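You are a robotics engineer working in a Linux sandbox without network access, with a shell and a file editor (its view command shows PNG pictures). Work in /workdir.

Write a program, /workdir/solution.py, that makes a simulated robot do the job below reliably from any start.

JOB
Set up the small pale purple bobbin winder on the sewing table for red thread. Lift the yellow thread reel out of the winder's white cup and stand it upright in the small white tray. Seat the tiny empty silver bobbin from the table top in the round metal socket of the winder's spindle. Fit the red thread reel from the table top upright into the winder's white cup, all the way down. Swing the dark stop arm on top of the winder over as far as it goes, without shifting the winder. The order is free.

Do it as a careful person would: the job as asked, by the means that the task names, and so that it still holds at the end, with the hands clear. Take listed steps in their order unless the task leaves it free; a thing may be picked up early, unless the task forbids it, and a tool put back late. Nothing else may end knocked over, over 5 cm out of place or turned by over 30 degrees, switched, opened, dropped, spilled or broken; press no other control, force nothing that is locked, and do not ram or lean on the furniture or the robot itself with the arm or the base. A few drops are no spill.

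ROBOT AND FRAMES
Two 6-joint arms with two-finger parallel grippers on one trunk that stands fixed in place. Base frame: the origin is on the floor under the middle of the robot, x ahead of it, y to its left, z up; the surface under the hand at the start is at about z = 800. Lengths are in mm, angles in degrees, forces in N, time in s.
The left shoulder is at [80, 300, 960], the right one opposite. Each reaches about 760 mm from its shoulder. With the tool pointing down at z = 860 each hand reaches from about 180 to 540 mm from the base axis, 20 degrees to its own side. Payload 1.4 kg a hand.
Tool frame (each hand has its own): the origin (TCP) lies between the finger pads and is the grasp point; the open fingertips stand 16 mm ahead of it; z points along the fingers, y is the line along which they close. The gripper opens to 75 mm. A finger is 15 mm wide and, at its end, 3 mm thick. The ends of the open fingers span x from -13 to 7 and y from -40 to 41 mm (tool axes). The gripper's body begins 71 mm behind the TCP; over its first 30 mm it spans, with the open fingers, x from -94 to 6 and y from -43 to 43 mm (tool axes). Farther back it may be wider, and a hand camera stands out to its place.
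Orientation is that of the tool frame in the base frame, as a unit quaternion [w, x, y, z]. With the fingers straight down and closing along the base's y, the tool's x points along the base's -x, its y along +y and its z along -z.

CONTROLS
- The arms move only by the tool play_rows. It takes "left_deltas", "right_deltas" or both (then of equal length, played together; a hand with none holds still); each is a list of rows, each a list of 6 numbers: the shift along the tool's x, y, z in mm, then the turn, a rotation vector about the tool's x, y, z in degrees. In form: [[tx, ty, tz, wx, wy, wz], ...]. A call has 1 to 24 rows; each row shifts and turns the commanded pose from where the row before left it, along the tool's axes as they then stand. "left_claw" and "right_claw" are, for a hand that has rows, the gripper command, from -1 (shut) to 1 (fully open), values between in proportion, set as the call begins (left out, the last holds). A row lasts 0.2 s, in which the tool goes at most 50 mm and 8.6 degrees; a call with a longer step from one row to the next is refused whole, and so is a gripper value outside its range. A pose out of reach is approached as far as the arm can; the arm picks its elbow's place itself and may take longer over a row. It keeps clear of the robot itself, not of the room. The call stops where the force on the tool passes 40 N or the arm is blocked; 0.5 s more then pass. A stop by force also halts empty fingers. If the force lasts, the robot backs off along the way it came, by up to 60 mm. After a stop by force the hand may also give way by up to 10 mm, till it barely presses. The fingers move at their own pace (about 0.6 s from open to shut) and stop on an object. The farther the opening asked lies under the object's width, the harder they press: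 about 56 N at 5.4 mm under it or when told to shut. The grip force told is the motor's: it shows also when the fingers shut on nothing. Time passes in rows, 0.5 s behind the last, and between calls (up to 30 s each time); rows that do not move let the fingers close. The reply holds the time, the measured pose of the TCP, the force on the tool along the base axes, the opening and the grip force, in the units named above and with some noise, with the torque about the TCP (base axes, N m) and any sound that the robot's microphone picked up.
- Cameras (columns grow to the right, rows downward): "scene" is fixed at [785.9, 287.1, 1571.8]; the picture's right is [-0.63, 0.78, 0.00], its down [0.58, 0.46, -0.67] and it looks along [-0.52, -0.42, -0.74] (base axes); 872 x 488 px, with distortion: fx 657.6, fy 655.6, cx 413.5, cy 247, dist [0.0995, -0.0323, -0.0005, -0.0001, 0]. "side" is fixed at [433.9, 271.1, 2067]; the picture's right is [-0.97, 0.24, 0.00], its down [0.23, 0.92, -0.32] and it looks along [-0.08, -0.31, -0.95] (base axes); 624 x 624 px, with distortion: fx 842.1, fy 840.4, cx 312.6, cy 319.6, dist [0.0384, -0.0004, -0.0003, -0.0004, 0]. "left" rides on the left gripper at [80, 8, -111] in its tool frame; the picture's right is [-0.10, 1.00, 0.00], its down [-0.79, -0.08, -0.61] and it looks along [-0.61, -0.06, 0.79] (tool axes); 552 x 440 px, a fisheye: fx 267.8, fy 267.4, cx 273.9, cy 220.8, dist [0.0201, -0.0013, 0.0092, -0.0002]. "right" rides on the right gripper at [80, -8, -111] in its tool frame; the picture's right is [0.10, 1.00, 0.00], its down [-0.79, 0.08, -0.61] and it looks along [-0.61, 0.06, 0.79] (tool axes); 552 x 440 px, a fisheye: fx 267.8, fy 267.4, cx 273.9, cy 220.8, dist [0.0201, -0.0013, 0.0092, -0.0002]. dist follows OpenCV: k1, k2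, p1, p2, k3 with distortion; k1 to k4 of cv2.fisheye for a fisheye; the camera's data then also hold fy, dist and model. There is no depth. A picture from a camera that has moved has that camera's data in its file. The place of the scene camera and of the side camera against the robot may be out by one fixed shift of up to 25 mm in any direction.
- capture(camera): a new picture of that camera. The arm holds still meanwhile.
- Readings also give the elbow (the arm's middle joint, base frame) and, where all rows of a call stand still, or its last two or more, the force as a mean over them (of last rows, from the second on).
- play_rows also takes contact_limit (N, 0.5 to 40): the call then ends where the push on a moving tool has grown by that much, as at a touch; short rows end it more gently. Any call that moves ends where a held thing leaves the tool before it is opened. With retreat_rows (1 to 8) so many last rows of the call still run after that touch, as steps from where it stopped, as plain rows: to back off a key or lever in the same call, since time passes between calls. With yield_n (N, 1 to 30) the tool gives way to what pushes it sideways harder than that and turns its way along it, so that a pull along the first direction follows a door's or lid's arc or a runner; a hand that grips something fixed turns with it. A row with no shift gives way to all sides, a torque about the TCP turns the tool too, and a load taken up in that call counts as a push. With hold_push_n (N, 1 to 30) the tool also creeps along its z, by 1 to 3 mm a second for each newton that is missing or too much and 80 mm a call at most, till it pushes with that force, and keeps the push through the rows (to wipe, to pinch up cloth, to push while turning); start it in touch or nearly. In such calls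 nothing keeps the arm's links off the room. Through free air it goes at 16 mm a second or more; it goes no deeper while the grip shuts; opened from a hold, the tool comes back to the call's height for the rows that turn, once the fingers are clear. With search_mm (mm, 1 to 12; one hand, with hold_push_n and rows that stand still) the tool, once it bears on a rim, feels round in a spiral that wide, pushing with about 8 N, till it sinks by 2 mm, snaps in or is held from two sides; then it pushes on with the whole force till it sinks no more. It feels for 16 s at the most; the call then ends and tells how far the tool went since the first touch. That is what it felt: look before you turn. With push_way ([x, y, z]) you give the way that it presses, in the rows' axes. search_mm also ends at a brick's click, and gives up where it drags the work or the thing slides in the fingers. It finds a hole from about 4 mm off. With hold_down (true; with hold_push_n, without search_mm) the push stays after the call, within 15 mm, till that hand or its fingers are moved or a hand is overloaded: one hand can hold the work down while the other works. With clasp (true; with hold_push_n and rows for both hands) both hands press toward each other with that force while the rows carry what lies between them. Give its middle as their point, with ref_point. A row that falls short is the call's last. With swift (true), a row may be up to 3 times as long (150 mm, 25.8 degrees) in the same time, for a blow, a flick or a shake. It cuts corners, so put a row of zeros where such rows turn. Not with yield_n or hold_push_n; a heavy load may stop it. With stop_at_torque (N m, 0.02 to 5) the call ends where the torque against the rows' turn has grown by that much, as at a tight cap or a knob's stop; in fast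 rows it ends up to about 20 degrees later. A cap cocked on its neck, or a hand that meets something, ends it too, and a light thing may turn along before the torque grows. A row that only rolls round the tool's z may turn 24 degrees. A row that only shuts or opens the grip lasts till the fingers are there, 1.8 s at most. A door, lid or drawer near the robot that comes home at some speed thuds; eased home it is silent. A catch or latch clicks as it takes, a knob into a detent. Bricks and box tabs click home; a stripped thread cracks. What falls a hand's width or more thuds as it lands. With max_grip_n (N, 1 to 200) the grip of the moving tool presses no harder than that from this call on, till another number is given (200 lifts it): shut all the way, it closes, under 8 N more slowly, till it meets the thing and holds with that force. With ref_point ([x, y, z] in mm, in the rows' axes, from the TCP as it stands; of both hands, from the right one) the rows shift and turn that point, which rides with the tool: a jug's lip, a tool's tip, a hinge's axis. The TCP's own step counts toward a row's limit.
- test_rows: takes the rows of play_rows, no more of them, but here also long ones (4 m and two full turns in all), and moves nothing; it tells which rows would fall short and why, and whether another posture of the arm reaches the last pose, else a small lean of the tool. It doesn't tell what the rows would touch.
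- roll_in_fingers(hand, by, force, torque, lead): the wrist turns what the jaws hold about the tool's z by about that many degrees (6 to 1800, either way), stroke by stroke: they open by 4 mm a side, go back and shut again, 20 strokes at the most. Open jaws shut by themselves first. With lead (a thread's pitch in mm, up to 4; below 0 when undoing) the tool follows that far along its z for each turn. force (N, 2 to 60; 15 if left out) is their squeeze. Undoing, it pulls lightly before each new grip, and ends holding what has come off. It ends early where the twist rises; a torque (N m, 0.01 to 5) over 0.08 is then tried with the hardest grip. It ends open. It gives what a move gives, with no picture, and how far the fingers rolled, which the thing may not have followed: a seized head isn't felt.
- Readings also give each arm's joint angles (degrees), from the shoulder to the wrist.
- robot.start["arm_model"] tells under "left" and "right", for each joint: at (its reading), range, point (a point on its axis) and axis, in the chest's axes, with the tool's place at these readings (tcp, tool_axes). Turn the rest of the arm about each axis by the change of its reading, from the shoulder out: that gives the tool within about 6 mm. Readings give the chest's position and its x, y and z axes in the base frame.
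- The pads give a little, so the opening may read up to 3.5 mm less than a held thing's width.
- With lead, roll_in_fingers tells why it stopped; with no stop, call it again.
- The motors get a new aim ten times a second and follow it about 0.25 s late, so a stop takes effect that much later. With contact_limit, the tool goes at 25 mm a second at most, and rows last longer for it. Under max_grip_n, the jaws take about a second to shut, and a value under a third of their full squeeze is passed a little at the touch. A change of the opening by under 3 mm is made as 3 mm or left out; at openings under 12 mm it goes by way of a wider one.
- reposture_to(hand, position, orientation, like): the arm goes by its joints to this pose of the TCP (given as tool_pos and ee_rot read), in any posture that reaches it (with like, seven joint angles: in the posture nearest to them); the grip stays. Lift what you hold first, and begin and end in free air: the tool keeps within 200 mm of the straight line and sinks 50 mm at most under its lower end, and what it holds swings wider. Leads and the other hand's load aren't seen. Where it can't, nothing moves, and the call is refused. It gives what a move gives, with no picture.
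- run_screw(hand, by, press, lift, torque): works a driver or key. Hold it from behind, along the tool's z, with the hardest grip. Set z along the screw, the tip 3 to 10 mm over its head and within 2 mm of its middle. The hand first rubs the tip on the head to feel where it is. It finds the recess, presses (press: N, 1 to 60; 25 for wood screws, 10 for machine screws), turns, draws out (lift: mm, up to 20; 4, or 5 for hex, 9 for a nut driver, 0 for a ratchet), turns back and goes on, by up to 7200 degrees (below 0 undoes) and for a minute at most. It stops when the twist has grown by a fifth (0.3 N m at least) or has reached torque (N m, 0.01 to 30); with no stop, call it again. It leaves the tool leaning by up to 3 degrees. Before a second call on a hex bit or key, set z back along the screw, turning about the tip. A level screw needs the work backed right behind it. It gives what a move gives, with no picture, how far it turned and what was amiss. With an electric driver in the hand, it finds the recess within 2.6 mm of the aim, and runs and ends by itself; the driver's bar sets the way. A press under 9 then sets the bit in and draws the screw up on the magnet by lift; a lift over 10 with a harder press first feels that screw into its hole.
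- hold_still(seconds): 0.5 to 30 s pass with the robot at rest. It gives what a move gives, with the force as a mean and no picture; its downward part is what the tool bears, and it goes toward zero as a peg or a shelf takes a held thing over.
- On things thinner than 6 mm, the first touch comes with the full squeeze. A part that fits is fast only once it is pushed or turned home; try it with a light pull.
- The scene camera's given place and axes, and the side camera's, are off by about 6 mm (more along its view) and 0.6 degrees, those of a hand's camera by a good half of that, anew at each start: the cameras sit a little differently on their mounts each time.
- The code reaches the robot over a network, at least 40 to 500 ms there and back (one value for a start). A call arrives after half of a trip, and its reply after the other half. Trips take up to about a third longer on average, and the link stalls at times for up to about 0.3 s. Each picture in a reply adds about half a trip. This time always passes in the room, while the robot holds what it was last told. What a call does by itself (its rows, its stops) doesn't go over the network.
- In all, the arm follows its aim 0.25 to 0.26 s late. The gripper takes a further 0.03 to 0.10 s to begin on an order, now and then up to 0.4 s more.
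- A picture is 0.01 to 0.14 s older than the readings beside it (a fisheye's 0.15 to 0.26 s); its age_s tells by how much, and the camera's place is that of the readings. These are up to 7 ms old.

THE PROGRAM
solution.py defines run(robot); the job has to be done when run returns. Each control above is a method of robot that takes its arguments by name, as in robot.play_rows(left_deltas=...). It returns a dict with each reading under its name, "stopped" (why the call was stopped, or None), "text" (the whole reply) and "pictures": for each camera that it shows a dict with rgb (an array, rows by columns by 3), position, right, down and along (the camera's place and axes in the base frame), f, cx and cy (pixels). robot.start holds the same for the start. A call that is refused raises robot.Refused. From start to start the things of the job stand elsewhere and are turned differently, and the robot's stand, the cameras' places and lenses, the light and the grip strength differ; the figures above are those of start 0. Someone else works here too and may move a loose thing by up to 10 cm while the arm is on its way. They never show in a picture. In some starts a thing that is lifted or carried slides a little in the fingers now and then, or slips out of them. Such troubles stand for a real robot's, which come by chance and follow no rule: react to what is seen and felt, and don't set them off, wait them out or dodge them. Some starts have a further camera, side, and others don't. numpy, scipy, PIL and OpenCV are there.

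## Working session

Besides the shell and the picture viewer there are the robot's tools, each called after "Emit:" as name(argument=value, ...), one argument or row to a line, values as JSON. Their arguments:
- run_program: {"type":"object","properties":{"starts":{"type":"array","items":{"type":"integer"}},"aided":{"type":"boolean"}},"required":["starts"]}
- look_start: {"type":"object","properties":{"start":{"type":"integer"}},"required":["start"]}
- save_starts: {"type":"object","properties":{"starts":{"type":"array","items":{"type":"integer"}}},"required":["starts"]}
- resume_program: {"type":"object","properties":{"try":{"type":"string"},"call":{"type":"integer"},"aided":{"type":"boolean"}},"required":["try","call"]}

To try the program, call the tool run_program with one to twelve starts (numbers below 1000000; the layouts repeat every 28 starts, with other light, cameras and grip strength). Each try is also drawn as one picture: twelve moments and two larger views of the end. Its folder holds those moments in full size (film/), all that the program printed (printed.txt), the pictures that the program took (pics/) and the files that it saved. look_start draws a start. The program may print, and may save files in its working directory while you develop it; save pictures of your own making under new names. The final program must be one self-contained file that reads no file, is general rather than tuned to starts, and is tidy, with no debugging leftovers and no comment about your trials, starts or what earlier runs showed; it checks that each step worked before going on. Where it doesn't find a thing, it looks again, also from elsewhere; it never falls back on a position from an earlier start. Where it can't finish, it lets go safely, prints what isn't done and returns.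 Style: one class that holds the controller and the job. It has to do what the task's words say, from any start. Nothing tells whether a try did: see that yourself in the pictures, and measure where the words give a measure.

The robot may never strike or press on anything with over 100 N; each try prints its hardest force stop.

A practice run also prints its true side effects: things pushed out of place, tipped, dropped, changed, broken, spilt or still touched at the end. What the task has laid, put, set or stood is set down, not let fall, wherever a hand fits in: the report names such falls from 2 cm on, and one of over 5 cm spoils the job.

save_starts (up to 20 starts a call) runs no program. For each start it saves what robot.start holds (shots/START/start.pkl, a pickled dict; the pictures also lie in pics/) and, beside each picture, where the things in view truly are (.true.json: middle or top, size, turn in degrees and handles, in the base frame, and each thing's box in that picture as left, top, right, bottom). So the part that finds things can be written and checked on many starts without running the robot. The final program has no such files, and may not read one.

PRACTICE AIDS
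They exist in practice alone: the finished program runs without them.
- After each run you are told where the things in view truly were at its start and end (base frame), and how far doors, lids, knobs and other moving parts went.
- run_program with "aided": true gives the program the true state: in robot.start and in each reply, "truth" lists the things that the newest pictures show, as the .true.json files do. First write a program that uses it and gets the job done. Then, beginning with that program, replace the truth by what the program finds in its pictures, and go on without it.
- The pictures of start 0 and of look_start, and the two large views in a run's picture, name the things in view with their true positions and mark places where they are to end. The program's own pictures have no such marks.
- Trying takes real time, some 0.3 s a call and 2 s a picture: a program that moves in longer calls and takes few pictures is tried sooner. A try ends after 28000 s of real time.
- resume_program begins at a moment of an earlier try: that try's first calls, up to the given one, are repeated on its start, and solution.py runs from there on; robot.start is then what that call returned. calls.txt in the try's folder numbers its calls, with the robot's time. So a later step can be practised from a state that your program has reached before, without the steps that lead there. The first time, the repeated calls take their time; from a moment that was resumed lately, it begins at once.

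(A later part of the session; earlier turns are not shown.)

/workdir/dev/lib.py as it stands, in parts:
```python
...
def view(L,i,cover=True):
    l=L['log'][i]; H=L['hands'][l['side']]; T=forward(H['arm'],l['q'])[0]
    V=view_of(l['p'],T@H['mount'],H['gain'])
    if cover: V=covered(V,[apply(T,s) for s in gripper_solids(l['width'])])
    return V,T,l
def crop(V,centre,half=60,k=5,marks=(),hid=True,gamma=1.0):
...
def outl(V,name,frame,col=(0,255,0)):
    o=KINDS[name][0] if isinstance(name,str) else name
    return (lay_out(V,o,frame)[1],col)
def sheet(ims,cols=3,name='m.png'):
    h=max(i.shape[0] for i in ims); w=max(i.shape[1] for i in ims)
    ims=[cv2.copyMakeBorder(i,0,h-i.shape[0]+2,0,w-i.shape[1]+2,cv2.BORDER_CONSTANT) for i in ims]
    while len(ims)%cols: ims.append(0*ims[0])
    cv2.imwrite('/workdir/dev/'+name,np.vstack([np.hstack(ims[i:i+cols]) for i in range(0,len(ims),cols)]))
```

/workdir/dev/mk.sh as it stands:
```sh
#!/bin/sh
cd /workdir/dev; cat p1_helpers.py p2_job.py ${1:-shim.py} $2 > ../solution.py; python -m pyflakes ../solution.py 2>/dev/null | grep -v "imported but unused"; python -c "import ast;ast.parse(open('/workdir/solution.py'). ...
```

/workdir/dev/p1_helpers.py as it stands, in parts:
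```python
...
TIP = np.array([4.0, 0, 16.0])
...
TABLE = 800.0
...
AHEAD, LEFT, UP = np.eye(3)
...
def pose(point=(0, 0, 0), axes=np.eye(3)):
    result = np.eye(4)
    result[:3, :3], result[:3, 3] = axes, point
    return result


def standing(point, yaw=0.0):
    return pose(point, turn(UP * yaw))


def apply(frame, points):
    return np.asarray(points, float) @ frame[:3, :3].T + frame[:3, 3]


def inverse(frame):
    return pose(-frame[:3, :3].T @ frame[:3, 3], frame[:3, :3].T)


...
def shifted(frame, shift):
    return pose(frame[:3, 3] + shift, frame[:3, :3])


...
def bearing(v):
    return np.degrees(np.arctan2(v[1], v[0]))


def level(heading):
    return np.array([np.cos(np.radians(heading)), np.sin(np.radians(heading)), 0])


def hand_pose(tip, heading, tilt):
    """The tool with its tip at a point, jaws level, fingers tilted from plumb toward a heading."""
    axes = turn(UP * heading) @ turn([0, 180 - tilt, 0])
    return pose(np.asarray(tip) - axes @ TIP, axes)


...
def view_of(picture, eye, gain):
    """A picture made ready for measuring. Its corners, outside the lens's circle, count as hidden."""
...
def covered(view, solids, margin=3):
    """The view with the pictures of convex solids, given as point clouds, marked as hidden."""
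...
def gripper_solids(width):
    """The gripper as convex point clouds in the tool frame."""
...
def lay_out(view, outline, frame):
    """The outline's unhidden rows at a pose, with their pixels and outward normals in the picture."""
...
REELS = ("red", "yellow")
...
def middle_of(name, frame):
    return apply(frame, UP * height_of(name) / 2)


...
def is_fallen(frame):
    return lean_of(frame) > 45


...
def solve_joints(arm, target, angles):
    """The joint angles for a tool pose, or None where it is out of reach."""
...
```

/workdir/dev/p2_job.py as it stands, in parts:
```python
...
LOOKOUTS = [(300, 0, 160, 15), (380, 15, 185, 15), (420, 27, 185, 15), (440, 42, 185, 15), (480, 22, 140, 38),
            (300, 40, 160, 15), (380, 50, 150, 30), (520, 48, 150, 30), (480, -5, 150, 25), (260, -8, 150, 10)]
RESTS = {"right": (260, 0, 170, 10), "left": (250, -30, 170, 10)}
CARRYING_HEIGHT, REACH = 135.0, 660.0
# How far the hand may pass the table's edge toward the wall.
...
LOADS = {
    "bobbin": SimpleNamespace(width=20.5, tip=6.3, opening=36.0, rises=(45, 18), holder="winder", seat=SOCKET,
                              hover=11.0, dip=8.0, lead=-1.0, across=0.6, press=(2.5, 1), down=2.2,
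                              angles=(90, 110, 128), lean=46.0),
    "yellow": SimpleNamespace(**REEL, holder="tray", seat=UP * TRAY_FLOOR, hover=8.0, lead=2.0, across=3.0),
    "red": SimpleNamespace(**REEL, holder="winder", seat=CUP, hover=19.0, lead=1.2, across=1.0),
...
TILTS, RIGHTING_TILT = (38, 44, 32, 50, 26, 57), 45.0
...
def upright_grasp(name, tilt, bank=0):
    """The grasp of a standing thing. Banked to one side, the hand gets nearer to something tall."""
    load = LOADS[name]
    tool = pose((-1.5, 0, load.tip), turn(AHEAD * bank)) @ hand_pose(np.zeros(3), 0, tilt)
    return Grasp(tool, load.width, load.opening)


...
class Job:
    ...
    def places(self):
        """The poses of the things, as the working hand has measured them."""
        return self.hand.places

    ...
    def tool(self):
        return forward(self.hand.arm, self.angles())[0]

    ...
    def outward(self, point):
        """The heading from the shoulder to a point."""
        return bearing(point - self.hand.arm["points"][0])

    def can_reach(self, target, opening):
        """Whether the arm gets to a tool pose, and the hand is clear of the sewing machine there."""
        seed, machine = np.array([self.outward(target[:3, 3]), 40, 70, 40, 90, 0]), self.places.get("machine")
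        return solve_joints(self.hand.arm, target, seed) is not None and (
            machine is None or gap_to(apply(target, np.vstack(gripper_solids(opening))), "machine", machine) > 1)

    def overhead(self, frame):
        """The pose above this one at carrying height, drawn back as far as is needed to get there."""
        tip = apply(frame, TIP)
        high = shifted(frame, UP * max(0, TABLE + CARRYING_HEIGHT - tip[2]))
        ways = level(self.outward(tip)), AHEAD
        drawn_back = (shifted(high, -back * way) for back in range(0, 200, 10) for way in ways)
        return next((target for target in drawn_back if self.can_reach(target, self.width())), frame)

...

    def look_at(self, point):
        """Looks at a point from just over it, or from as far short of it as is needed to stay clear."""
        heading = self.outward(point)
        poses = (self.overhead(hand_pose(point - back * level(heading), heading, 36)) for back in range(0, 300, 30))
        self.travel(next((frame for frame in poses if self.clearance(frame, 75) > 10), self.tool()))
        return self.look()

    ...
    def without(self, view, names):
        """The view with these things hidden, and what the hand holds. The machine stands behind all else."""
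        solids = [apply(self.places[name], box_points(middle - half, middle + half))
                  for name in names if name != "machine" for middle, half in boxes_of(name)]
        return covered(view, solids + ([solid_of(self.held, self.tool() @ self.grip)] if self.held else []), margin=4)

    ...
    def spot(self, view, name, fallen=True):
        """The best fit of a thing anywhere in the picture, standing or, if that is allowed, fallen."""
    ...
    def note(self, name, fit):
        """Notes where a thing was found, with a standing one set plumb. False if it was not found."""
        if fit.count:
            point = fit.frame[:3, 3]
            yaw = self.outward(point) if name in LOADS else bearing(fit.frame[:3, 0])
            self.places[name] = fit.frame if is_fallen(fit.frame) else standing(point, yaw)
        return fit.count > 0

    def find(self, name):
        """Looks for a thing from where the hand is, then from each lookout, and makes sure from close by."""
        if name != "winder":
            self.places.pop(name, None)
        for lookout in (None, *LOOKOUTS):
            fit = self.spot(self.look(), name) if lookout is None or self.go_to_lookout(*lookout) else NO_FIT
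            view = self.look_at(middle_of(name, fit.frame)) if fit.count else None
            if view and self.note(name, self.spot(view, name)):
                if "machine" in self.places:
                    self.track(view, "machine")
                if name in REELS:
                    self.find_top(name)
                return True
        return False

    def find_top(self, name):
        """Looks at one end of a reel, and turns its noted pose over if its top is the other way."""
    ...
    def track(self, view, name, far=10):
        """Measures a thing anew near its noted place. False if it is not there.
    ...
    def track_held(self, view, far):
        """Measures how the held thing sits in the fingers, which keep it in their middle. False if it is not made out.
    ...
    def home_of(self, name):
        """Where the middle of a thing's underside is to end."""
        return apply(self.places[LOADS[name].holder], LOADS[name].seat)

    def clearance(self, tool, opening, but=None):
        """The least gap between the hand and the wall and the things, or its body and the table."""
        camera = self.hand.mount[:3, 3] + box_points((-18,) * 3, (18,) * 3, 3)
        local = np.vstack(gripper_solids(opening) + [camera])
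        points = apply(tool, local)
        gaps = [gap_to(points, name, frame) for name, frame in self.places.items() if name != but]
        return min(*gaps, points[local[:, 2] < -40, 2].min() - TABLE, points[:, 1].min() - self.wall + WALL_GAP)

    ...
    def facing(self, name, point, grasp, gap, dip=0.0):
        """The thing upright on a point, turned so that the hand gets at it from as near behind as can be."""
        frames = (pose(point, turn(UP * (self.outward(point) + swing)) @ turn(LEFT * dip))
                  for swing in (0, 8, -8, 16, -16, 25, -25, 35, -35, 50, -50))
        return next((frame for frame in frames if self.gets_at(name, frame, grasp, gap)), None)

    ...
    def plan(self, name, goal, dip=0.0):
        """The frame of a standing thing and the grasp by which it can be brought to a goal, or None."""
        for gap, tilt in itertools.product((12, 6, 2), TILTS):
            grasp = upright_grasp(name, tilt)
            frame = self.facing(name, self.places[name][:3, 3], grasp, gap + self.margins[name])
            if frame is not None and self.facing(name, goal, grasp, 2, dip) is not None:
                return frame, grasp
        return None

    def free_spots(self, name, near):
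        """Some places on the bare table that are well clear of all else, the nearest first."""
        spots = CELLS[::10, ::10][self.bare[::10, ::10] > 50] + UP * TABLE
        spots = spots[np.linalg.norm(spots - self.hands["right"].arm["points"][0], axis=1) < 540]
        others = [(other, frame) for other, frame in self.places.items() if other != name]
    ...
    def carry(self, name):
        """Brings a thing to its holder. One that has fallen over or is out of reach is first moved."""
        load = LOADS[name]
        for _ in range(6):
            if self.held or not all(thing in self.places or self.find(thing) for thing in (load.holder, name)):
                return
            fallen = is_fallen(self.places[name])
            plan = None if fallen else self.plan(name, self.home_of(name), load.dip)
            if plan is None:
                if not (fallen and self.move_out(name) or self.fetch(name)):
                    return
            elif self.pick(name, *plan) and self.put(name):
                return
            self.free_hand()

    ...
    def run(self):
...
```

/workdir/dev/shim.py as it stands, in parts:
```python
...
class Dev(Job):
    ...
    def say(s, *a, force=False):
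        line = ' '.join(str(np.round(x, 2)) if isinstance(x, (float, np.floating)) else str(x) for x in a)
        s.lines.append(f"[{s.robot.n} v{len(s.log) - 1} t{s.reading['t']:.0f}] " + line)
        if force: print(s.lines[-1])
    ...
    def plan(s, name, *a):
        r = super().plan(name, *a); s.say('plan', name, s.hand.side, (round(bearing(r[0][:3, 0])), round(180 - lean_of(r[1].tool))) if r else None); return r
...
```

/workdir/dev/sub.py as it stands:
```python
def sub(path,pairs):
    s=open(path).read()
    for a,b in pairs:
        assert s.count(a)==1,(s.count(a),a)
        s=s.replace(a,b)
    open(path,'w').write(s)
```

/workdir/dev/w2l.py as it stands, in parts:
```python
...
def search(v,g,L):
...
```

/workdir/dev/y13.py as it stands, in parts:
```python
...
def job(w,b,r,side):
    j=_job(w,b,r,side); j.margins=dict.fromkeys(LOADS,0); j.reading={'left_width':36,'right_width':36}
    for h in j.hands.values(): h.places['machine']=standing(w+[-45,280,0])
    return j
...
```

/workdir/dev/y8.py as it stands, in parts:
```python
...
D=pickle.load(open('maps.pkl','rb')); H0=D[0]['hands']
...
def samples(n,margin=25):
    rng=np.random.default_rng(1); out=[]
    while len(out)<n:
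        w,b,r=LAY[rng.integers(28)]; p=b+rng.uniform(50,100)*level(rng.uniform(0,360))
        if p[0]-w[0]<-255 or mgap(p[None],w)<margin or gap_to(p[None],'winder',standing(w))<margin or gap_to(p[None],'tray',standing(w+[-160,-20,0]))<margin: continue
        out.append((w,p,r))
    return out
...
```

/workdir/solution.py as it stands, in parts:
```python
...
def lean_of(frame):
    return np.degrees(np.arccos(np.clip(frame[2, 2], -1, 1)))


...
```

View /workdir/dev/regrasps.png

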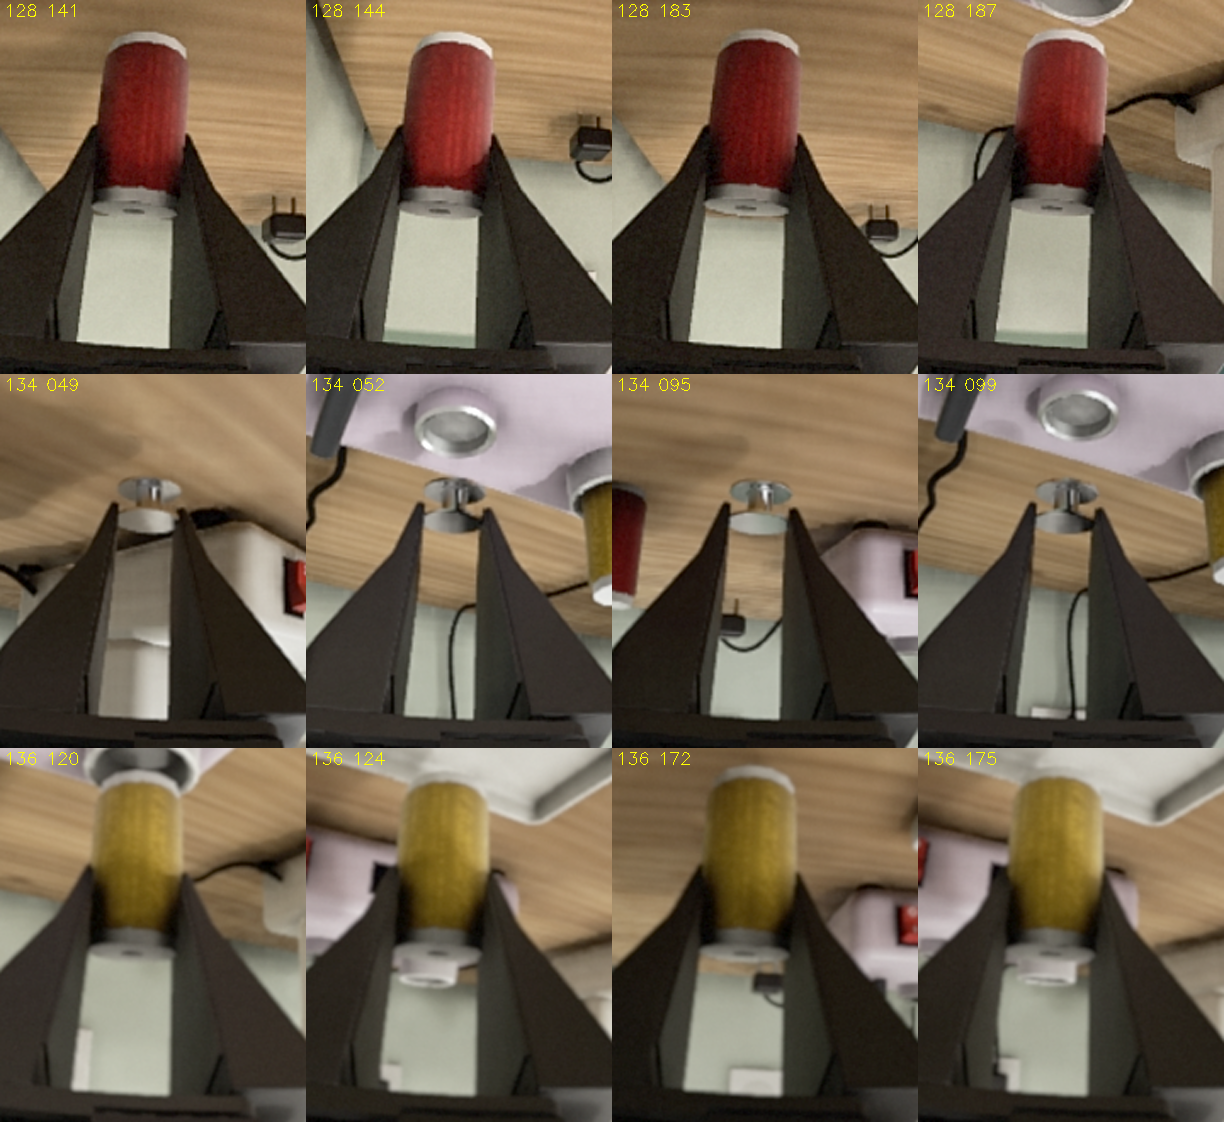

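```bash
cd /workdir/dev; cat > y17.py <<'E'
exec(open("y13.py").read().split("\nif __name__")[0])
for d in D[:40:4]:
    w=d['places']['winder'][:3,3]
    j=Job.__new__(Job); j.held=None; j.hands={k:SimpleNamespace(**h) for k,h in d['hands'].items()}; j.hand=j.hands['right']; j.hand.places=dict(d['places']); j.wall=w[1]-340
    j.margins=dict.fromkeys(LOADS,0); j.reading={'right_width':25}; j.places['machine']=standing(w+[-45,280,0])
    out=[]
    for name in('bobbin','red'):
        j.places.pop('yellow',None) if name=='red' else 0
        load=LOADS[name]
        for tilt in TILTS:
            g=upright_grasp(name,tilt); f=j.facing(name,j.home_of(name),g,2,load.dip)
            if f is not None: break
        T=shifted(f@g.tool,UP*(load.hover+22)); way=level(j.outward(T[:3,3]))
        far=next(k for k in range(-10,200) if not j.can_reach(shifted(T,way*k),25))
        q=solve_joints(j.hand.arm,T,np.array([j.outward(T[:3,3]),40,70,40,90,0]))
        out.append(f'{name} tilt {tilt} spare {far} elbow {q[2]:.0f} wrist {q[3]:.0f}')
    print(w.round(0)[:2],out)
print(j.hand.arm['limits'])
E
python y17.py
```

```text
[536. -99.] ['bobbin tilt 38 spare 67 elbow 72 wrist 41', 'red tilt 38 spare 65 elbow 70 wrist 36']
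[ 574. -146.] ['bobbin tilt 38 spare 45 elbow 62 wrist 42', 'red tilt 38 spare 49 elbow 63 wrist 36']
[542. -94.] ['bobbin tilt 38 spare 60 elbow 69 wrist 44', 'red tilt 38 spare 57 elbow 67 wrist 38']
[599. -92.] ['bobbin tilt 38 spare 6 elbow 35 wrist 60', 'red tilt 38 spare 6 elbow 35 wrist 54']
[525. -93.] ['bobbin tilt 38 spare 75 elbow 75 wrist 37', 'red tilt 38 spare 71 elbow 73 wrist 32']
[532. -90.] ['bobbin tilt 38 spare 68 elbow 72 wrist 40', 'red tilt 38 spare 64 elbow 70 wrist 35']
[ 577. -141.] ['bobbin tilt 38 spare 41 elbow 60 wrist 44', 'red tilt 38 spare 45 elbow 61 wrist 37']
[575. -85.] ['bobbin tilt 38 spare 26 elbow 51 wrist 47', 'red tilt 38 spare 24 elbow 50 wrist 42']
[524. -95.] ['bobbin tilt 38 spare 77 elbow 75 wrist 37', 'red tilt 38 spare 73 elbow 73 wrist 32']
[581. -87.] ['bobbin tilt 38 spare 21 elbow 48 wrist 51', 'red tilt 38 spare 20 elbow 47 wrist 45']
[[-144.  -84.   28.  -84.    6. -114.]
 [ 169.  114.  171.   84.  174.  114.]]
```

```bash
cd /workdir/dev
grep -h "plan bobbin right (" ../runs/0*/say.txt | sed 's/.*, //' | sort | uniq -c; grep -h "plan red right (" ../runs/0*/say.txt | sed 's/.*, //' | sort | uniq -c
cat > f_reach.py <<'E'


_travel = Job.travel
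def travel(s, target):
    n = s.robot.n; ok = _travel(s, target)
    if s.held:
        way = level(s.outward(target[:3, 3]))
        s.say('travel', s.held, ok, s.robot.n - n, 'spare', next((k for k in range(-20, 100) if not s.can_reach(shifted(target, way * k), 25)), 100), 'tilt %.1f' % (180 - lean_of(target)), force=not ok)
    return ok
Dev.travel = travel
E
./mk.sh shim.py f_reach.py
```

```text
     93 38)
     10 44)
     46 38)
      1 44)
      1 57)
```

Emit:
run_program(
  starts=[128,134,136],
)

```text
start 128: the program ran to its end; ended at 231 s after 213 calls; force stops 0; side effects: none; picture: runs/037_start128/film.png
truly, at the start (base frame, mm): thread reel middle [590.0, -35.0, 883.0], turned 90.0 degrees; bobbin tray top [420.0, -110.0, 803.0], turned 90.0 degrees; empty bobbin middle [503.0, 152.0, 806.0], turned 62.0 degrees; winder spindle top [590.0, -110.0, 858.0], turned -90.0 degrees; thread reel middle [539.0, -334.0, 828.0], turned 112.0 degrees; winder reel cup top [590.0, -35.0, 855.0], turned -90.0 degrees; bobbin winder stop arm middle [580.0, -153.0, 867.0], turned to 0.0 degrees (shut 0.0, open 25.0); wound bobbin middle [575.0, 350.0, 866.0], turned 90.0 degrees; sewing machine power switch middle [535.0, 190.0, 832.0], turned to -0.0 degrees (shut 0.0, open 24.0); bobbin winder power switch middle [520.0, -145.0, 829.0], turned to -0.0 degrees (shut 0.0, open 24.0); bobbin tray middle [420.0, -110.0, 807.0], turned 90.0 degrees; sewing machine stitch dial middle [590.0, 210.0, 940.0], turned to -60.0 degrees (shut -60.0, open 60.0); sewing machine middle [642.0, 378.0, 953.0], turned -90.0 degrees; sewing machine speed dial middle [590.0, 205.0, 1040.0], turned to -60.0 degrees (shut -60.0, open 60.0);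 bobbin winder spindle middle [590.0, -110.0, 858.0], turned to -0.0 degrees (shut 0.0, open 360.0); sewing machine start key middle [598.0, 480.0, 975.0], slid to -0.0 (shut 0.0, open 3.0)
truly, at the end (base frame, mm): thread reel middle [419.0, -111.0, 832.0], turned 91.0 degrees; bobbin tray top [420.0, -110.0, 803.0], turned 90.0 degrees; empty bobbin middle [591.0, -109.0, 864.0], turned 37.0 degrees; winder spindle top [590.0, -110.0, 858.0], turned -104.0 degrees; thread reel middle [588.0, -35.0, 883.0], turned 141.0 degrees; winder reel cup top [590.0, -35.0, 855.0], turned -90.0 degrees; bobbin winder stop arm middle [583.0, -141.0, 867.0], turned to 25.0 degrees (shut 0.0, open 25.0); bobbin tray middle [420.0, -110.0, 807.0], turned 90.0 degrees; bobbin winder power switch middle [520.0, -145.0, 829.0], turned to -0.0 degrees (shut 0.0, open 24.0); sewing machine start key middle [598.0, 480.0, 975.0], slid to -0.0 (shut 0.0, open 3.0); wound bobbin middle [575.0, 350.0, 866.0], turned 90.0 degrees; bobbin winder spindle middle [590.0, -110.0, 858.0], turned to -13.7 degrees (shut 0.0, open 360.0); sewing machine needle bar middle [638.0, 480.0, 917.0], slid to -0.0 (shut 0.0, open 18.0); sewing machine power switch middle [535.0, 190.0, 832.0], turned to -0.0 degrees (shut 0.0, open 24.0); bobbin winder middle [580.0, -90.0, 834.0], turned -90.0 degrees; sewing machine stitch dial middle [590.0, 210.0, 940.0], turned to -60.0 degrees (shut -60.0, open 60.0)
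truly, parts that move: bobbin winder stop arm turns from 0 (shut) to 25 (open) degrees: 0 at the start, 0 to 25 on the way, 25 at the end; sewing machine power switch turns from 0 (shut) to 24 (open) degrees: -0 at the start, -0 to -0 on the way, -0 at the end; bobbin winder power switch turns from 0 (shut) to 24 (open) degrees: -0 at the start, -0 to -0 on the way, -0 at the end; sewing machine stitch dial turns from -60 (shut) to 60 (open) degrees: -60 at the start, -60 to -60 on the way, -60 at the end; sewing machine speed dial turns from -60 (shut) to 60 (open) degrees: -60 at the start, -60 to -60 on the way, -60 at the end; bobbin winder spindle turns from 0 (shut) to 360 (open) degrees: -0 at the start, -13.8 to -0 on the way, -13.7 at the end; sewing machine start key slides from 0 (shut) to 3 (open) mm: -0 at the start, -0 to -0 on the way, -0 at the end; sewing machine needle bar slides from 0 (shut) to 18 (open) mm: -0 at the start, -0 to -0 on the way, -0 at the end
[109 v28 t122] travel red False 0 spare -3 tilt 37.1
[112 v29 t126] travel red False 0 spare -1 tilt 37.1
[115 v30 t128] travel red False 0 spare -1 tilt 37.1
[118 v31 t130] < put red False

start 134: the program ran to its end; ended at 686 s after 577 calls; force stops 0; side effects: none; picture: runs/037_start134/film.png
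truly, at the start (base frame, mm): thread reel middle [590.0, -35.0, 883.0], turned 90.0 degrees; bobbin tray top [420.0, -110.0, 803.0], turned 90.0 degrees; empty bobbin middle [536.0, 90.0, 806.0], turned -172.0 degrees; winder spindle top [590.0, -110.0, 858.0], turned -90.0 degrees; thread reel middle [540.0, -297.0, 828.0], turned 158.0 degrees; winder reel cup top [590.0, -35.0, 855.0], turned -90.0 degrees; bobbin winder stop arm middle [580.0, -153.0, 867.0], turned to 0.0 degrees (shut 0.0, open 25.0); sewing machine power switch middle [535.0, 190.0, 832.0], turned to -0.0 degrees (shut 0.0, open 24.0); bobbin winder power switch middle [520.0, -145.0, 829.0], turned to -0.0 degrees (shut 0.0, open 24.0); bobbin tray middle [420.0, -110.0, 807.0], turned 90.0 degrees; sewing machine stitch dial middle [590.0, 210.0, 940.0], turned to -60.0 degrees (shut -60.0, open 60.0); sewing machine middle [642.0, 378.0, 953.0], turned -90.0 degrees; sewing machine speed dial middle [590.0, 205.0, 1040.0], turned to -60.0 degrees (shut -60.0, open 60.0); bobbin winder spindle middle [590.0, -110.0, 858.0], turned to -0.0 degrees (shut 0.0, open 360.0); sewing machine start key middle [598.0, 480.0, 975.0], slid to -0.0 (shut 0.0, open 3.0); bobbin winder middle [580.0, -90.0, 834.0], turned -90.0 degrees
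truly, at the end (base frame, mm): thread reel middle [425.0, -107.0, 832.0], turned 91.0 degrees; bobbin tray top [420.0, -110.0, 803.0], turned 90.0 degrees; empty bobbin middle [590.0, -109.0, 864.0], turned -176.0 degrees; winder spindle top [590.0, -110.0, 858.0], turned -101.0 degrees; thread reel middle [590.0, -34.0, 883.0], turned -169.0 degrees; winder reel cup top [590.0, -35.0, 855.0], turned -90.0 degrees; bobbin winder stop arm middle [583.0, -141.0, 867.0], turned to 25.0 degrees (shut 0.0, open 25.0); bobbin tray middle [420.0, -110.0, 807.0], turned 90.0 degrees; bobbin winder power switch middle [520.0, -145.0, 829.0], turned to -0.0 degrees (shut 0.0, open 24.0); sewing machine start key middle [598.0, 480.0, 975.0], slid to -0.0 (shut 0.0, open 3.0); wound bobbin middle [575.0, 350.0, 866.0], turned 90.0 degrees; bobbin winder spindle middle [590.0, -110.0, 858.0], turned to -10.7 degrees (shut 0.0, open 360.0); sewing machine needle bar middle [638.0, 480.0, 917.0], slid to -0.0 (shut 0.0, open 18.0); bobbin winder middle [580.0, -90.0, 834.0], turned -90.0 degrees; sewing machine power switch middle [535.0, 190.0, 832.0], turned to -0.0 degrees (shut 0.0, open 24.0); sewing machine stitch dial middle [590.0, 210.0, 940.0], turned to -60.0 degrees (shut -60.0, open 60.0)
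truly, parts that move: bobbin winder stop arm turns from 0 (shut) to 25 (open) degrees: 0 at the start, 0 to 25 on the way, 25 at the end; sewing machine power switch turns from 0 (shut) to 24 (open) degrees: -0 at the start, -0 to -0 on the way, -0 at the end; bobbin winder power switch turns from 0 (shut) to 24 (open) degrees: -0 at the start, -0 to -0 on the way, -0 at the end; sewing machine stitch dial turns from -60 (shut) to 60 (open) degrees: -60 at the start, -60 to -60 on the way, -60 at the end; sewing machine speed dial turns from -60 (shut) to 60 (open) degrees: -60 at the start, -60 to -60 on the way, -60 at the end; bobbin winder spindle turns from 0 (shut) to 360 (open) degrees: -0 at the start, -11.4 to -0 on the way, -10.7 at the end; sewing machine start key slides from 0 (shut) to 3 (open) mm: -0 at the start, -0 to -0 on the way, -0 at the end; sewing machine needle bar slides from 0 (shut) to 18 (open) mm: -0 at the start, -0 to -0 on the way, -0 at the end
[22 v6 t31] < pick bobbin False
[66 v21 t87] < find bobbin False
[69 v22 t90] < inspect bobbin False
[116 v37 t148] < find bobbin False
[119 v38 t153] < inspect bobbin False
[169 v53 t214] < find bobbin False
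[172 v54 t216] < inspect bobbin False
[225 v68 t273] travel red False 0 spare 0 tilt 36.7
[235 v71 t284] travel red False 0 spare -7 tilt 36.3
[238 v72 t286] < put red False
[270 v79 t321] travel red False 0 spare -2 tilt 37.7
[379 v112 t442] < find bobbin False
[382 v113 t447] < inspect bobbin False
[438 v131 t518] < find bobbin False
[441 v132 t522] < inspect bobbin False
[468 v139 t554] < pick bobbin False

start 136: the program ran to its end; ended at 205 s after 175 calls; force stops 0; side effects: none; picture: runs/037_start136/film.png
truly, at the start (base frame, mm): thread reel middle [590.0, -85.0, 883.0], turned 90.0 degrees; bobbin tray top [420.0, -160.0, 803.0], turned 90.0 degrees; empty bobbin middle [401.0, 1.0, 806.0], turned -131.0 degrees; winder spindle top [590.0, -160.0, 858.0], turned -90.0 degrees; thread reel middle [494.0, -298.0, 828.0], turned 166.0 degrees; winder reel cup top [590.0, -85.0, 855.0], turned -90.0 degrees; bobbin winder stop arm middle [580.0, -203.0, 867.0], turned to 0.0 degrees (shut 0.0, open 25.0); bobbin tray middle [420.0, -160.0, 807.0], turned 90.0 degrees; bobbin winder power switch middle [520.0, -195.0, 829.0], turned to -0.0 degrees (shut 0.0, open 24.0); wound bobbin middle [575.0, 300.0, 866.0], turned 90.0 degrees; sewing machine power switch middle [535.0, 140.0, 832.0], turned to -0.0 degrees (shut 0.0, open 24.0); bobbin winder spindle middle [590.0, -160.0, 858.0], turned to -0.0 degrees (shut 0.0, open 360.0); sewing machine stitch dial middle [590.0, 160.0, 940.0], turned to -60.0 degrees (shut -60.0, open 60.0); bobbin winder middle [580.0, -140.0, 834.0], turned -90.0 degrees; sewing machine middle [642.0, 328.0, 953.0], turned -90.0 degrees; sewing machine start key middle [598.0, 430.0, 975.0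], slid to -0.0 (shut 0.0, open 3.0)
truly, at the end (base frame, mm): thread reel middle [426.0, -157.0, 832.0], turned 90.0 degrees; bobbin tray top [423.0, -159.0, 803.0], turned 90.0 degrees; empty bobbin middle [591.0, -160.0, 864.0], turned -164.0 degrees; winder spindle top [590.0, -160.0, 858.0], turned -90.0 degrees; thread reel middle [588.0, -85.0, 883.0], turned -173.0 degrees; winder reel cup top [590.0, -85.0, 855.0], turned -90.0 degrees; bobbin winder stop arm middle [583.0, -191.0, 867.0], turned to 25.0 degrees (shut 0.0, open 25.0); bobbin tray middle [423.0, -159.0, 807.0], turned 90.0 degrees; bobbin winder power switch middle [520.0, -195.0, 829.0], turned to -0.0 degrees (shut 0.0, open 24.0); sewing machine start key middle [598.0, 430.0, 975.0], slid to -0.0 (shut 0.0, open 3.0); bobbin winder spindle middle [590.0, -160.0, 858.0], turned to 0.0 degrees (shut 0.0, open 360.0); bobbin winder middle [580.0, -140.0, 834.0], turned -90.0 degrees; wound bobbin middle [575.0, 300.0, 866.0], turned 90.0 degrees; sewing machine needle bar middle [638.0, 430.0, 917.0], slid to -0.0 (shut 0.0, open 18.0); sewing machine presser foot middle [656.0, 470.0, 914.0], slid to 11.9 (shut 0.0, open 12.0); sewing machine middle [642.0, 328.0, 953.0], turned -90.0 degrees
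truly, parts that move: bobbin winder stop arm turns from 0 (shut) to 25 (open) degrees: 0 at the start, 0 to 25 on the way, 25 at the end; bobbin winder power switch turns from 0 (shut) to 24 (open) degrees: -0 at the start, -0 to -0 on the way, -0 at the end; sewing machine power switch turns from 0 (shut) to 24 (open) degrees: -0 at the start, -0 to -0 on the way, -0 at the end; bobbin winder spindle turns from 0 (shut) to 360 (open) degrees: -0 at the start, -0 to 0.3 on the way, 0 at the end; sewing machine stitch dial turns from -60 (shut) to 60 (open) degrees: -60 at the start, -60 to -60 on the way, -60 at the end; sewing machine start key slides from 0 (shut) to 3 (open) mm: -0 at the start, -0 to -0 on the way, -0 at the end; sewing machine needle bar slides from 0 (shut) to 18 (open) mm: -0 at the start, -0 to -0 on the way, -0 at the end; sewing machine presser foot slides from 0 (shut) to 12 (open) mm: 11.9 at the start, 11.9 to 11.9 on the way, 11.9 at the end
[22 v6 t36] < pick bobbin False
```

```bash
cd /workdir/dev; cp final_v033.py ../solution.py
grep -n "bobbin" ../runs/037_start134/say.txt | grep -v "spot bobbin none" | cut -c1-150 | head -48; grep -c "spot bobbin none" ../runs/037_start134/say.txt
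```

```text
16:[18 v5 t21] spot bobbin [543.7  87.4 800.1] lean 0 0.88 59 549
17:[18 v5 t21] spot bobbin [546.2  90.6 800. ] lean 0 0.82 50 479
18:[18 v5 t21] spot bobbin [548.1  94.2 799.9] lean 0 0.82 47 430
19:[18 v5 t21] spot bobbin [549.3  95.2 800. ] lean 0 0.68 39 404
20:[18 v5 t21] spot bobbin [551.3  94.9 800.1] lean 0 0.86 54 367
29:[18 v5 t21] plan bobbin right (39, 38)
30:[18 v5 t21] > pick bobbin
31:[22 v6 t31] track bobbin False [551.3  94.9 800.1] [0. 0. 0.] (0.13, 8) lean 0 
32:[22 v6 t31] < pick bobbin False
35:[22 v6 t31] > find bobbin
36:[24 v7 t32] spot bobbin [606.6  36.1 800.4] lean 0 0.89 56 193
41:[39 v12 t51] spot bobbin [414.4 -49.4 814.1] lean 89 0.67 45 295
46:[54 v17 t69] spot bobbin [605.5  33.9 800. ] lean 0 0.88 52 359
49:[63 v20 t82] spot bobbin [ 593.1 -114.   854.7] lean 0 0.73 49 475
51:[66 v21 t87] < find bobbin False
52:[66 v21 t87] > inspect bobbin
54:[69 v22 t90] < inspect bobbin False
61:[78 v24 t99] > find bobbin
63:[83 v26 t105] spot bobbin [ 596.2 -112.8  854.7] lean 0 0.64 43 443
71:[107 v34 t135] spot bobbin [605.2  34.5 800. ] lean 0 0.92 54 360
75:[116 v37 t148] < find bobbin False
76:[116 v37 t148] > inspect bobbin
78:[119 v38 t153] < inspect bobbin False
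85:[131 v40 t165] > find bobbin
94:[157 v49 t196] spot bobbin [604.8  34.2 800. ] lean 0 0.95 56 360
97:[166 v52 t209] spot bobbin [ 594.9 -112.8  854.5] lean 0 0.92 33 478
99:[169 v53 t214] < find bobbin False
100:[169 v53 t214] > inspect bobbin
102:[172 v54 t216] < inspect bobbin False
225:[335 v97 t386] > find bobbin
227:[340 v99 t392] spot bobbin [ 455.6 -136.6  814.3] lean 90 0.59 30 362
231:[352 v103 t406] spot bobbin [603.   33.2 800. ] lean 0 0.97 32 424
236:[367 v108 t425] spot bobbin [604.9  33.8 800.1] lean 0 0.9 53 361
238:[373 v110 t434] spot bobbin [ 455.1 -162.   814.3] lean 89 0.64 30 284
241:[379 v112 t442] < find bobbin False
242:[379 v112 t442] > inspect bobbin
244:[382 v113 t447] < inspect bobbin False
251:[391 v115 t457] > find bobbin
253:[396 v117 t463] spot bobbin [410.3 -67.  814.2] lean 90 0.67 45 379
255:[402 v119 t471] spot bobbin [ 474.5 -137.2  814.2] lean 90 0.6 40 327
258:[411 v122 t482] spot bobbin [544.3  10.  854.5] lean 0 0.67 38 340
263:[426 v127 t500] spot bobbin [606.1  34.5 800. ] lean 0 0.93 55 362
266:[435 v130 t513] spot bobbin [405.2 -58.  804. ] lean 0 0.62 38 416
268:[438 v131 t518] < find bobbin False
269:[438 v131 t518] > inspect bobbin
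271:[441 v132 t522] < inspect bobbin False
278:[452 v134 t533] > find bobbin
281:[460 v137 t542] spot bobbin [ 462.6 -127.9  814.4] lean 90 0.58 39 324
58
```

```bash
cd /workdir/dev; sed -n '281,400p' ../runs/037_start134/say.txt | grep -v "spot \(red\|yellow\|tray\|machine\)\|free_hand" | cut -c1-130 | head -32; cat > y18.py <<'E'
exec(open('lib.py').read())
L=load('037_start134'); ims=[]
for i in (7,8,17,18):
    V,T,l=view(L,i); ims.append(crop(V,(605.5,34.5,805),half=70,k=2,marks=[outl(V,'bobbin',standing((605.5,34.5,800)))],gamma=0.8)); print(i,V['eye'][:3,3].round(0))
print(L['hands']['right']['places']['winder'][:3,3]); sheet(ims,4)
E
python y18.py
```

```text
[460 v137 t542] spot bobbin [ 462.6 -127.9  814.4] lean 90 0.58 39 324
[463 v138 t546] spot bobbin [ 451.6 -182.   814.3] lean 87 0.62 34 208
[463 v138 t546] track machine True [549.3 195.4 800.7] [-3.9 -4.   0. ] (0.89, 75)  
[463 v138 t546] < find bobbin True
[463 v138 t546] > move_out bobbin
[463 v138 t546] resting bobbin False angle 110 [ 400.  -300.   810.3] lean 90
[463 v138 t546] > pick bobbin
[468 v139 t554] track bobbin False [ 451.6 -182.   814.3] [0. 0. 0.] (0.42, 25) lean 87 
[468 v139 t554] < pick bobbin False
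[468 v139 t554] < move_out bobbin True
[468 v139 t554] > find bobbin
[470 v140 t555] spot bobbin [243.7  77.3 799.9] lean 0 0.69 42 456
[473 v141 t560] spot bobbin [603.7  36.5 800. ] lean 0 0.84 56 463
[473 v141 t560] track machine True [559.5 201.4 800.5] [10.1  6.1 -0.3] (0.94, 81)  
[473 v141 t560] < find bobbin True
[473 v141 t560] plan bobbin right None
[473 v141 t560] > fetch bobbin
[491 v147 t583] spot bobbin [591.   34.  799.9] lean 0 0.89 48 509
[491 v147 t583] spot bobbin none
[491 v147 t583] spot bobbin [594.6  29.8 800. ] lean 0 0.95 54 405
[491 v147 t583] spot bobbin [593.7  28.7 799.9] lean 0 0.95 54 405
[491 v147 t583] spot bobbin [597.3  32.5 800. ] lean 0 0.92 56 325
[491 v147 t583] cal True [ 0.   0.2 -0.  -0.3  1.4 -0.1] -430.0
[491 v147 t583] > find bobbin
[493 v148 t588] spot bobbin [597.4  32.3 800.1] lean 0 0.87 53 325
[496 v149 t591] spot bobbin [596.   29.8 800.2] lean 0 0.98 54 242
[496 v149 t591] track machine True [541.2 191.2 800. ] [2.8 1.5 0. ] (0.91, 32)  
[496 v149 t591] < find bobbin True
[496 v149 t591] > move_out bobbin
[496 v149 t591] resting bobbin False angle 38 [460.   20.  805.8] lean 0
[496 v149 t591] > pick bobbin
[501 v150 t597] track bobbin True [596.9  31.6 799.6] [ 0.8  1.8 -0.6] (0.95, 58) lean 0 
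7 [448.   1. 904.]
8 [457. -67. 989.]
17 [ 328.  -13. 1023.]
18 [453. -69. 995.]
[594.36 -86.25 802.18]
```

View /workdir/dev/m.png

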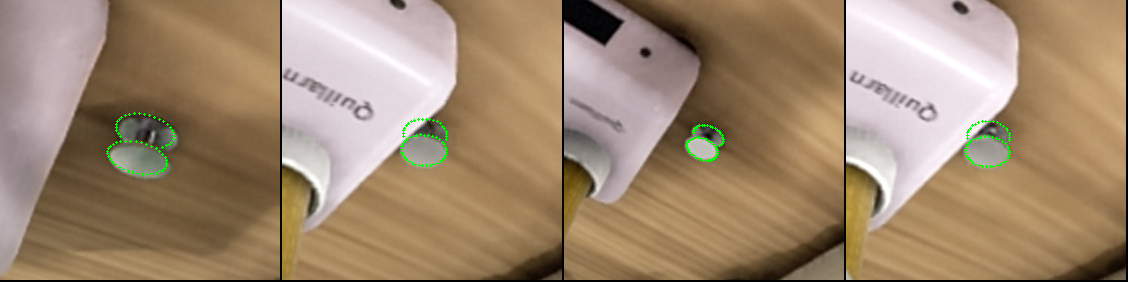

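```bash
cd /workdir/dev
python - <<'E'
from sub import sub
sub('p2_job.py',[
('''    def look_at(self, point):
        """Looks at a point from just over it, or from as far short of it as is needed to stay clear."""
        heading = self.outward(point)
''','''    def look_at(self, point, swing=0.0):
        """Looks at a point from just over it, or from as far short of it as is needed to stay clear."""
        heading = self.outward(point) + swing
'''),
('''        """Looks for a thing from where the hand is, then from each lookout, and makes sure from close by."""
''','''        """Looks for a thing from where the hand is, then from each lookout."""
'''),
('''            view = self.look_at(middle_of(name, fit.frame)) if fit.count else None
            if view and self.note(name, self.spot(view, name)):
                if "machine" in self.places:
                    self.track(view, "machine")
                if name in REELS:
                    self.find_top(name)
                return True
        return False
''','''            if fit.count and self.confirm(name, middle_of(name, fit.frame)):
                if name in REELS:
                    self.find_top(name)
                return True
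        return False

    def confirm(self, name, point):
        """Makes sure of a thing from close by: from behind, or else from the side where it has just been seen."""
        aside = bearing(point - (self.tool() @ self.hand.mount)[:3, 3]) - self.outward(point)
        for swing in (0, np.clip(aside, -35, 35)):
            view = self.look_at(point, swing)
            if self.note(name, self.spot(view, name)):
                if "machine" in self.places:
                    self.track(view, "machine")
                return True
        return False
'''),
('''        """The frame of a standing thing and the grasp by which it can be brought to a goal, or None."""
        for gap, tilt in itertools.product((12, 6, 2), TILTS):
            grasp = upright_grasp(name, tilt)
            frame = self.facing(name, self.places[name][:3, 3], grasp, gap + self.margins[name])
            if frame is not None and self.facing(name, goal, grasp, 2, dip) is not None:
                return frame, grasp
''','''        """The frame of a standing thing and the grasp by which it can be brought to a goal, or None.

        Some reach is kept in hand there, as the thing never sits in the fingers quite as planned.
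        """
        beyond = SPARE_REACH * level(self.outward(goal)) + UP * 45
        for gap, tilt in itertools.product((12, 6, 2), TILTS):
            grasp = upright_grasp(name, tilt)
            frame = self.facing(name, self.places[name][:3, 3], grasp, gap + self.margins[name])
            end = None if frame is None else self.facing(name, goal, grasp, 2, dip)
            if end is not None and self.can_reach(shifted(end @ grasp.tool, beyond), grasp.opening):
                return frame, grasp
'''),
('CARRYING_HEIGHT, REACH = 135.0, 660.0','CARRYING_HEIGHT, REACH, SPARE_REACH = 135.0, 660.0, 12.0'),
])
E
cat > y19.py <<'E'
exec(open("y13.py").read().split("\nif __name__")[0])
PIC=load('037_start134')['log'][0]['p']; V0=view_of(PIC,np.eye(4),1.0)
def sees(j,T,b):
    V=j.without(covered({**V0,'eye':T@j.hand.mount},[apply(T,s) for s in gripper_solids(36)]),set(j.places)-{'bobbin'})
    return len(lay_out(V,bobbin_outline,standing(b))[0])>=45
def close(j,b,swing):
    h=j.outward(b)+swing
    return next((f for f in (j.overhead(hand_pose(b+UP*6-back*level(h),h,36)) for back in range(0,300,30)) if j.clearance(f,75)>10),None)
def vis(a):
    w,b,r=a; res=[]
    for side in('right','left'):
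        j=job(w,b,r,side); del j.places['bobbin']; sh=j.hand.arm['points'][0]; eyes=[]
        for reach,h,z,t in LOOKOUTS:
            h*=-np.sign(sh[1]); T=hand_pose([*sh[:2],TABLE+z]+reach*level(h),h,t)
            if j.clearance(T,75)>20 and sees(j,T,b): eyes.append((T@j.hand.mount)[:3,3])
        ok=lambda s:(T:=close(j,b,s)) is not None and sees(j,T,b)
        old=bool(eyes) and ok(0)
        res+=[bool(eyes),old,old or any(ok(np.clip(bearing(b-e)-j.outward(b),-35,35)) for e in eyes)]
        if old: return res+[1,1,1]*(side=='right')
    return res
S=samples(1200)
with mp.Pool() as P: R=np.array(P.map(vis,S,10),int)
print('missed of',len(S),': right lookout, old confirm, new confirm | then left:',(1-R).sum(0))
print(np.array([np.r_[(b-w)[:2],q] for (w,b,r),q in zip(S,R) if not q[2]]).round(0)[:16])
E
OMP_NUM_THREADS=1 timeout 560 python y19.py
```

```text
missed of 1200 : right lookout, old confirm, new confirm | then left: [0 7 1 0 0 0]
[[ 77. 115.   1.   0.   0.   1.   1.   1.]]
```

```bash
cd /workdir/dev; python - <<'E'
from sub import sub
sub('p2_job.py',[
('''One that has fallen over or is out of reach is first moved."""''','''One that has fallen over, or is out of reach or sight, is first moved."""'''),
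('''            if self.held or not all(thing in self.places or self.find(thing) for thing in (load.holder, name)):
                return
            fallen = is_fallen(self.places[name])
            plan = None if fallen else self.plan(name, self.home_of(name), load.dip)
''','''            if self.held or not (load.holder in self.places or self.find(load.holder)):
                return
            found = name in self.places or self.find(name)
            fallen = found and is_fallen(self.places[name])
            plan = self.plan(name, self.home_of(name), load.dip) if found and not fallen else None
'''),
])
E
grep -n "held yellow\|track tray" ../runs/037_start136/say.txt | cut -c1-140
cat > y20.py <<'E'
exec(open('lib.py').read())
L=load('037_start136'); I=[i for i,l in enumerate(L['log']) if l['held']=='yellow']; l=L['log'][I[1]]; V,T,_=view(L,I[1])
_f=fit_outline; F=[]
def fit_outline(*a,**k):
    r=_f(*a,**k); F.append((round(float(r.share),2),r.count)); return r
for p in ('124','131','138','175'):
    pic={**l['p'],'rgb':cv2.imread(f'/workdir/runs/036_start136/pics/{p}_right.png')[...,::-1]}
    W={**view_of(pic,V['eye'],l['gain']),'hidden':V['hidden']}
    j=Job.__new__(Job); j.hands={k:SimpleNamespace(**h) for k,h in L['hands'].items()}; j.hand=j.hands['right']; j.hand.places=dict(l['places']); j.held='yellow'; j.grip=l['grip']; j.tool=lambda:T
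    F.clear(); a=j.track_held(W,8); fa=F[0],max(F); F.clear(); b=j.track(W,'tray',12); print(p,'held',a,fa,'tray',b,F)
E
python y20.py
cat > y21.py <<'E'
import glob,re,numpy as np
H={};T=[]
for f in glob.glob('/workdir/runs/0[23]*/say.txt'):
    held=None
    for s in open(f):
        m=re.search(r'held (\w+) w.*\(([\d.]+), (\d+)\).*(True|False)',s)
        if m: H.setdefault(m[1],[]).append(m[4]=='True'); held=m[1]
        m=re.search(r'track tray (True|False).*\(([\d.]+), (\d+)\)',s)
        if m: T.append((m[1]=='True',float(m[2]),int(m[3])))
print({k:(len(v),len(v)-sum(v)) for k,v in H.items()}); T=np.array(T); print(len(T),(T[:,0]==0).sum(),np.percentile(T[:,1:],[0,1,5,25,50],axis=0).T, T[T[:,0]==0][:12,1:].tolist())
E
python y21.py
```

```text
71:[82 v21 t101] held yellow w 25.5 [ 0.5  1.6 -2.4] (0.76, 37) tip [ 0.1 -0.  27.2] True
73:[85 v22 t106] held yellow w 25.5 [-0.   0.4 -1.1] (0.11, 7) tip [ 0.6  0.  26.8] True
74:[85 v22 t106] track tray True [ 417.  -160.5  798.6] [ 0.1 -0.9 -0.5] (1.0, 55)  me [ 1.3  2.4 33.1]
75:[88 v23 t109] track tray True [ 417.  -161.1  798.9] [ 0.  -0.5  0.3] (1.0, 54)  me [2.7 2.3 8.6]
76:[91 v24 t111] track tray True [ 419.8 -160.1  798.5] [ 2.7  1.  -0.5] (1.0, 53)  me [-0.1  1.3  3. ]
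81:[97 v25 t119] track tray True [ 421.4 -159.3  798.6] [1.6 0.8 0.2] (0.8, 41)  
139:[168 v46 t194] track tray True [ 420.7 -157.7  798.2] [-0.7  1.6 -0.4] (0.8, 39)  
124 held True ((0.16, 8), (0.43, 21)) tray True [(0.95, 52)]
131 held True ((0.19, 9), (0.44, 21)) tray True [(0.8, 43)]
138 held False ((0.27, 13), (0.44, 21)) tray True [(0.94, 51)]
175 held True ((0.4, 20), (0.4, 20)) tray True [(0.87, 47)]
{'bobbin': (99, 0), 'yellow': (58, 0), 'red': (56, 0)}
197 6 [[ 0.    0.31  0.8   0.84  0.93]
 [ 0.   15.92 38.   43.   49.  ]] [[0.6, 33.0], [0.51, 22.0], [0.31, 17.0], [0.31, 16.0], [0.34, 14.0], [0.0, 0.0]]
```

```bash
cd /workdir/dev
cat > y22.py <<'E'
exec(open('lib.py').read())
L=load('037_start136'); I=[i for i,l in enumerate(L['log']) if l['held']=='yellow']
_f=fit_outline; F=[]
def fit_outline(*a,**k):
    r=_f(*a,**k); F.append((round(float(r.share),2),r.count)); return r
ims=[]
for dz in (0,1.5,-1.5,3):
    j=Job.__new__(Job); j.hands={k:SimpleNamespace(**h) for k,h in L['hands'].items()}; j.hand=j.hands['right']; j.held='yellow'; j.grip=L['log'][I[0]]['grip']@pose(UP*dz)
    for i,p,far in ((I[0],'120',4),(I[1],'124',8)):
        V,T,l=view(L,i); j.tool=lambda:T
        W={**view_of({**l['p'],'rgb':cv2.imread(f'/workdir/runs/036_start136/pics/{p}_right.png')[...,::-1]},V['eye'],l['gain']),'hidden':V['hidden']}
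        F.clear(); a=j.track_held(W,far); print(dz,p,a,F[0],max(F),'tip',apply(inverse(j.grip),TIP).round(1),'lean %.1f'%lean_of(T@j.grip))
        if dz in(0,3): ims.append(crop(W,middle_of('yellow',T@j.grip),half=75,k=2,marks=[outl(W,'yellow',T@j.grip)],gamma=0.8))
sheet(ims,4)
E
python y22.py
```

```text
0 120 True (0.33, 16) (0.56, 28) tip [-5.1 -0.  30. ] lean 0.1
0 124 True (0.4, 20) (0.43, 21) tip [-5.1 -0.  30. ] lean 1.5
1.5 120 True (0.35, 17) (0.56, 28) tip [ 0.1  0.  26.2] lean 6.0
1.5 124 True (0.33, 16) (0.45, 22) tip [ 0.1  0.  26.2] lean 7.5
-1.5 120 True (0.33, 16) (0.56, 27) tip [ 0.3 -0.  26.1] lean 5.4
-1.5 124 True (0.33, 16) (0.43, 21) tip [ 0.3 -0.  26.1] lean 7.0
3 120 True (0.35, 17) (0.56, 28) tip [ 0.4  0.  26.1] lean 5.6
3 124 True (0.33, 16) (0.43, 21) tip [ 0.4  0.  26.1] lean 7.2
```

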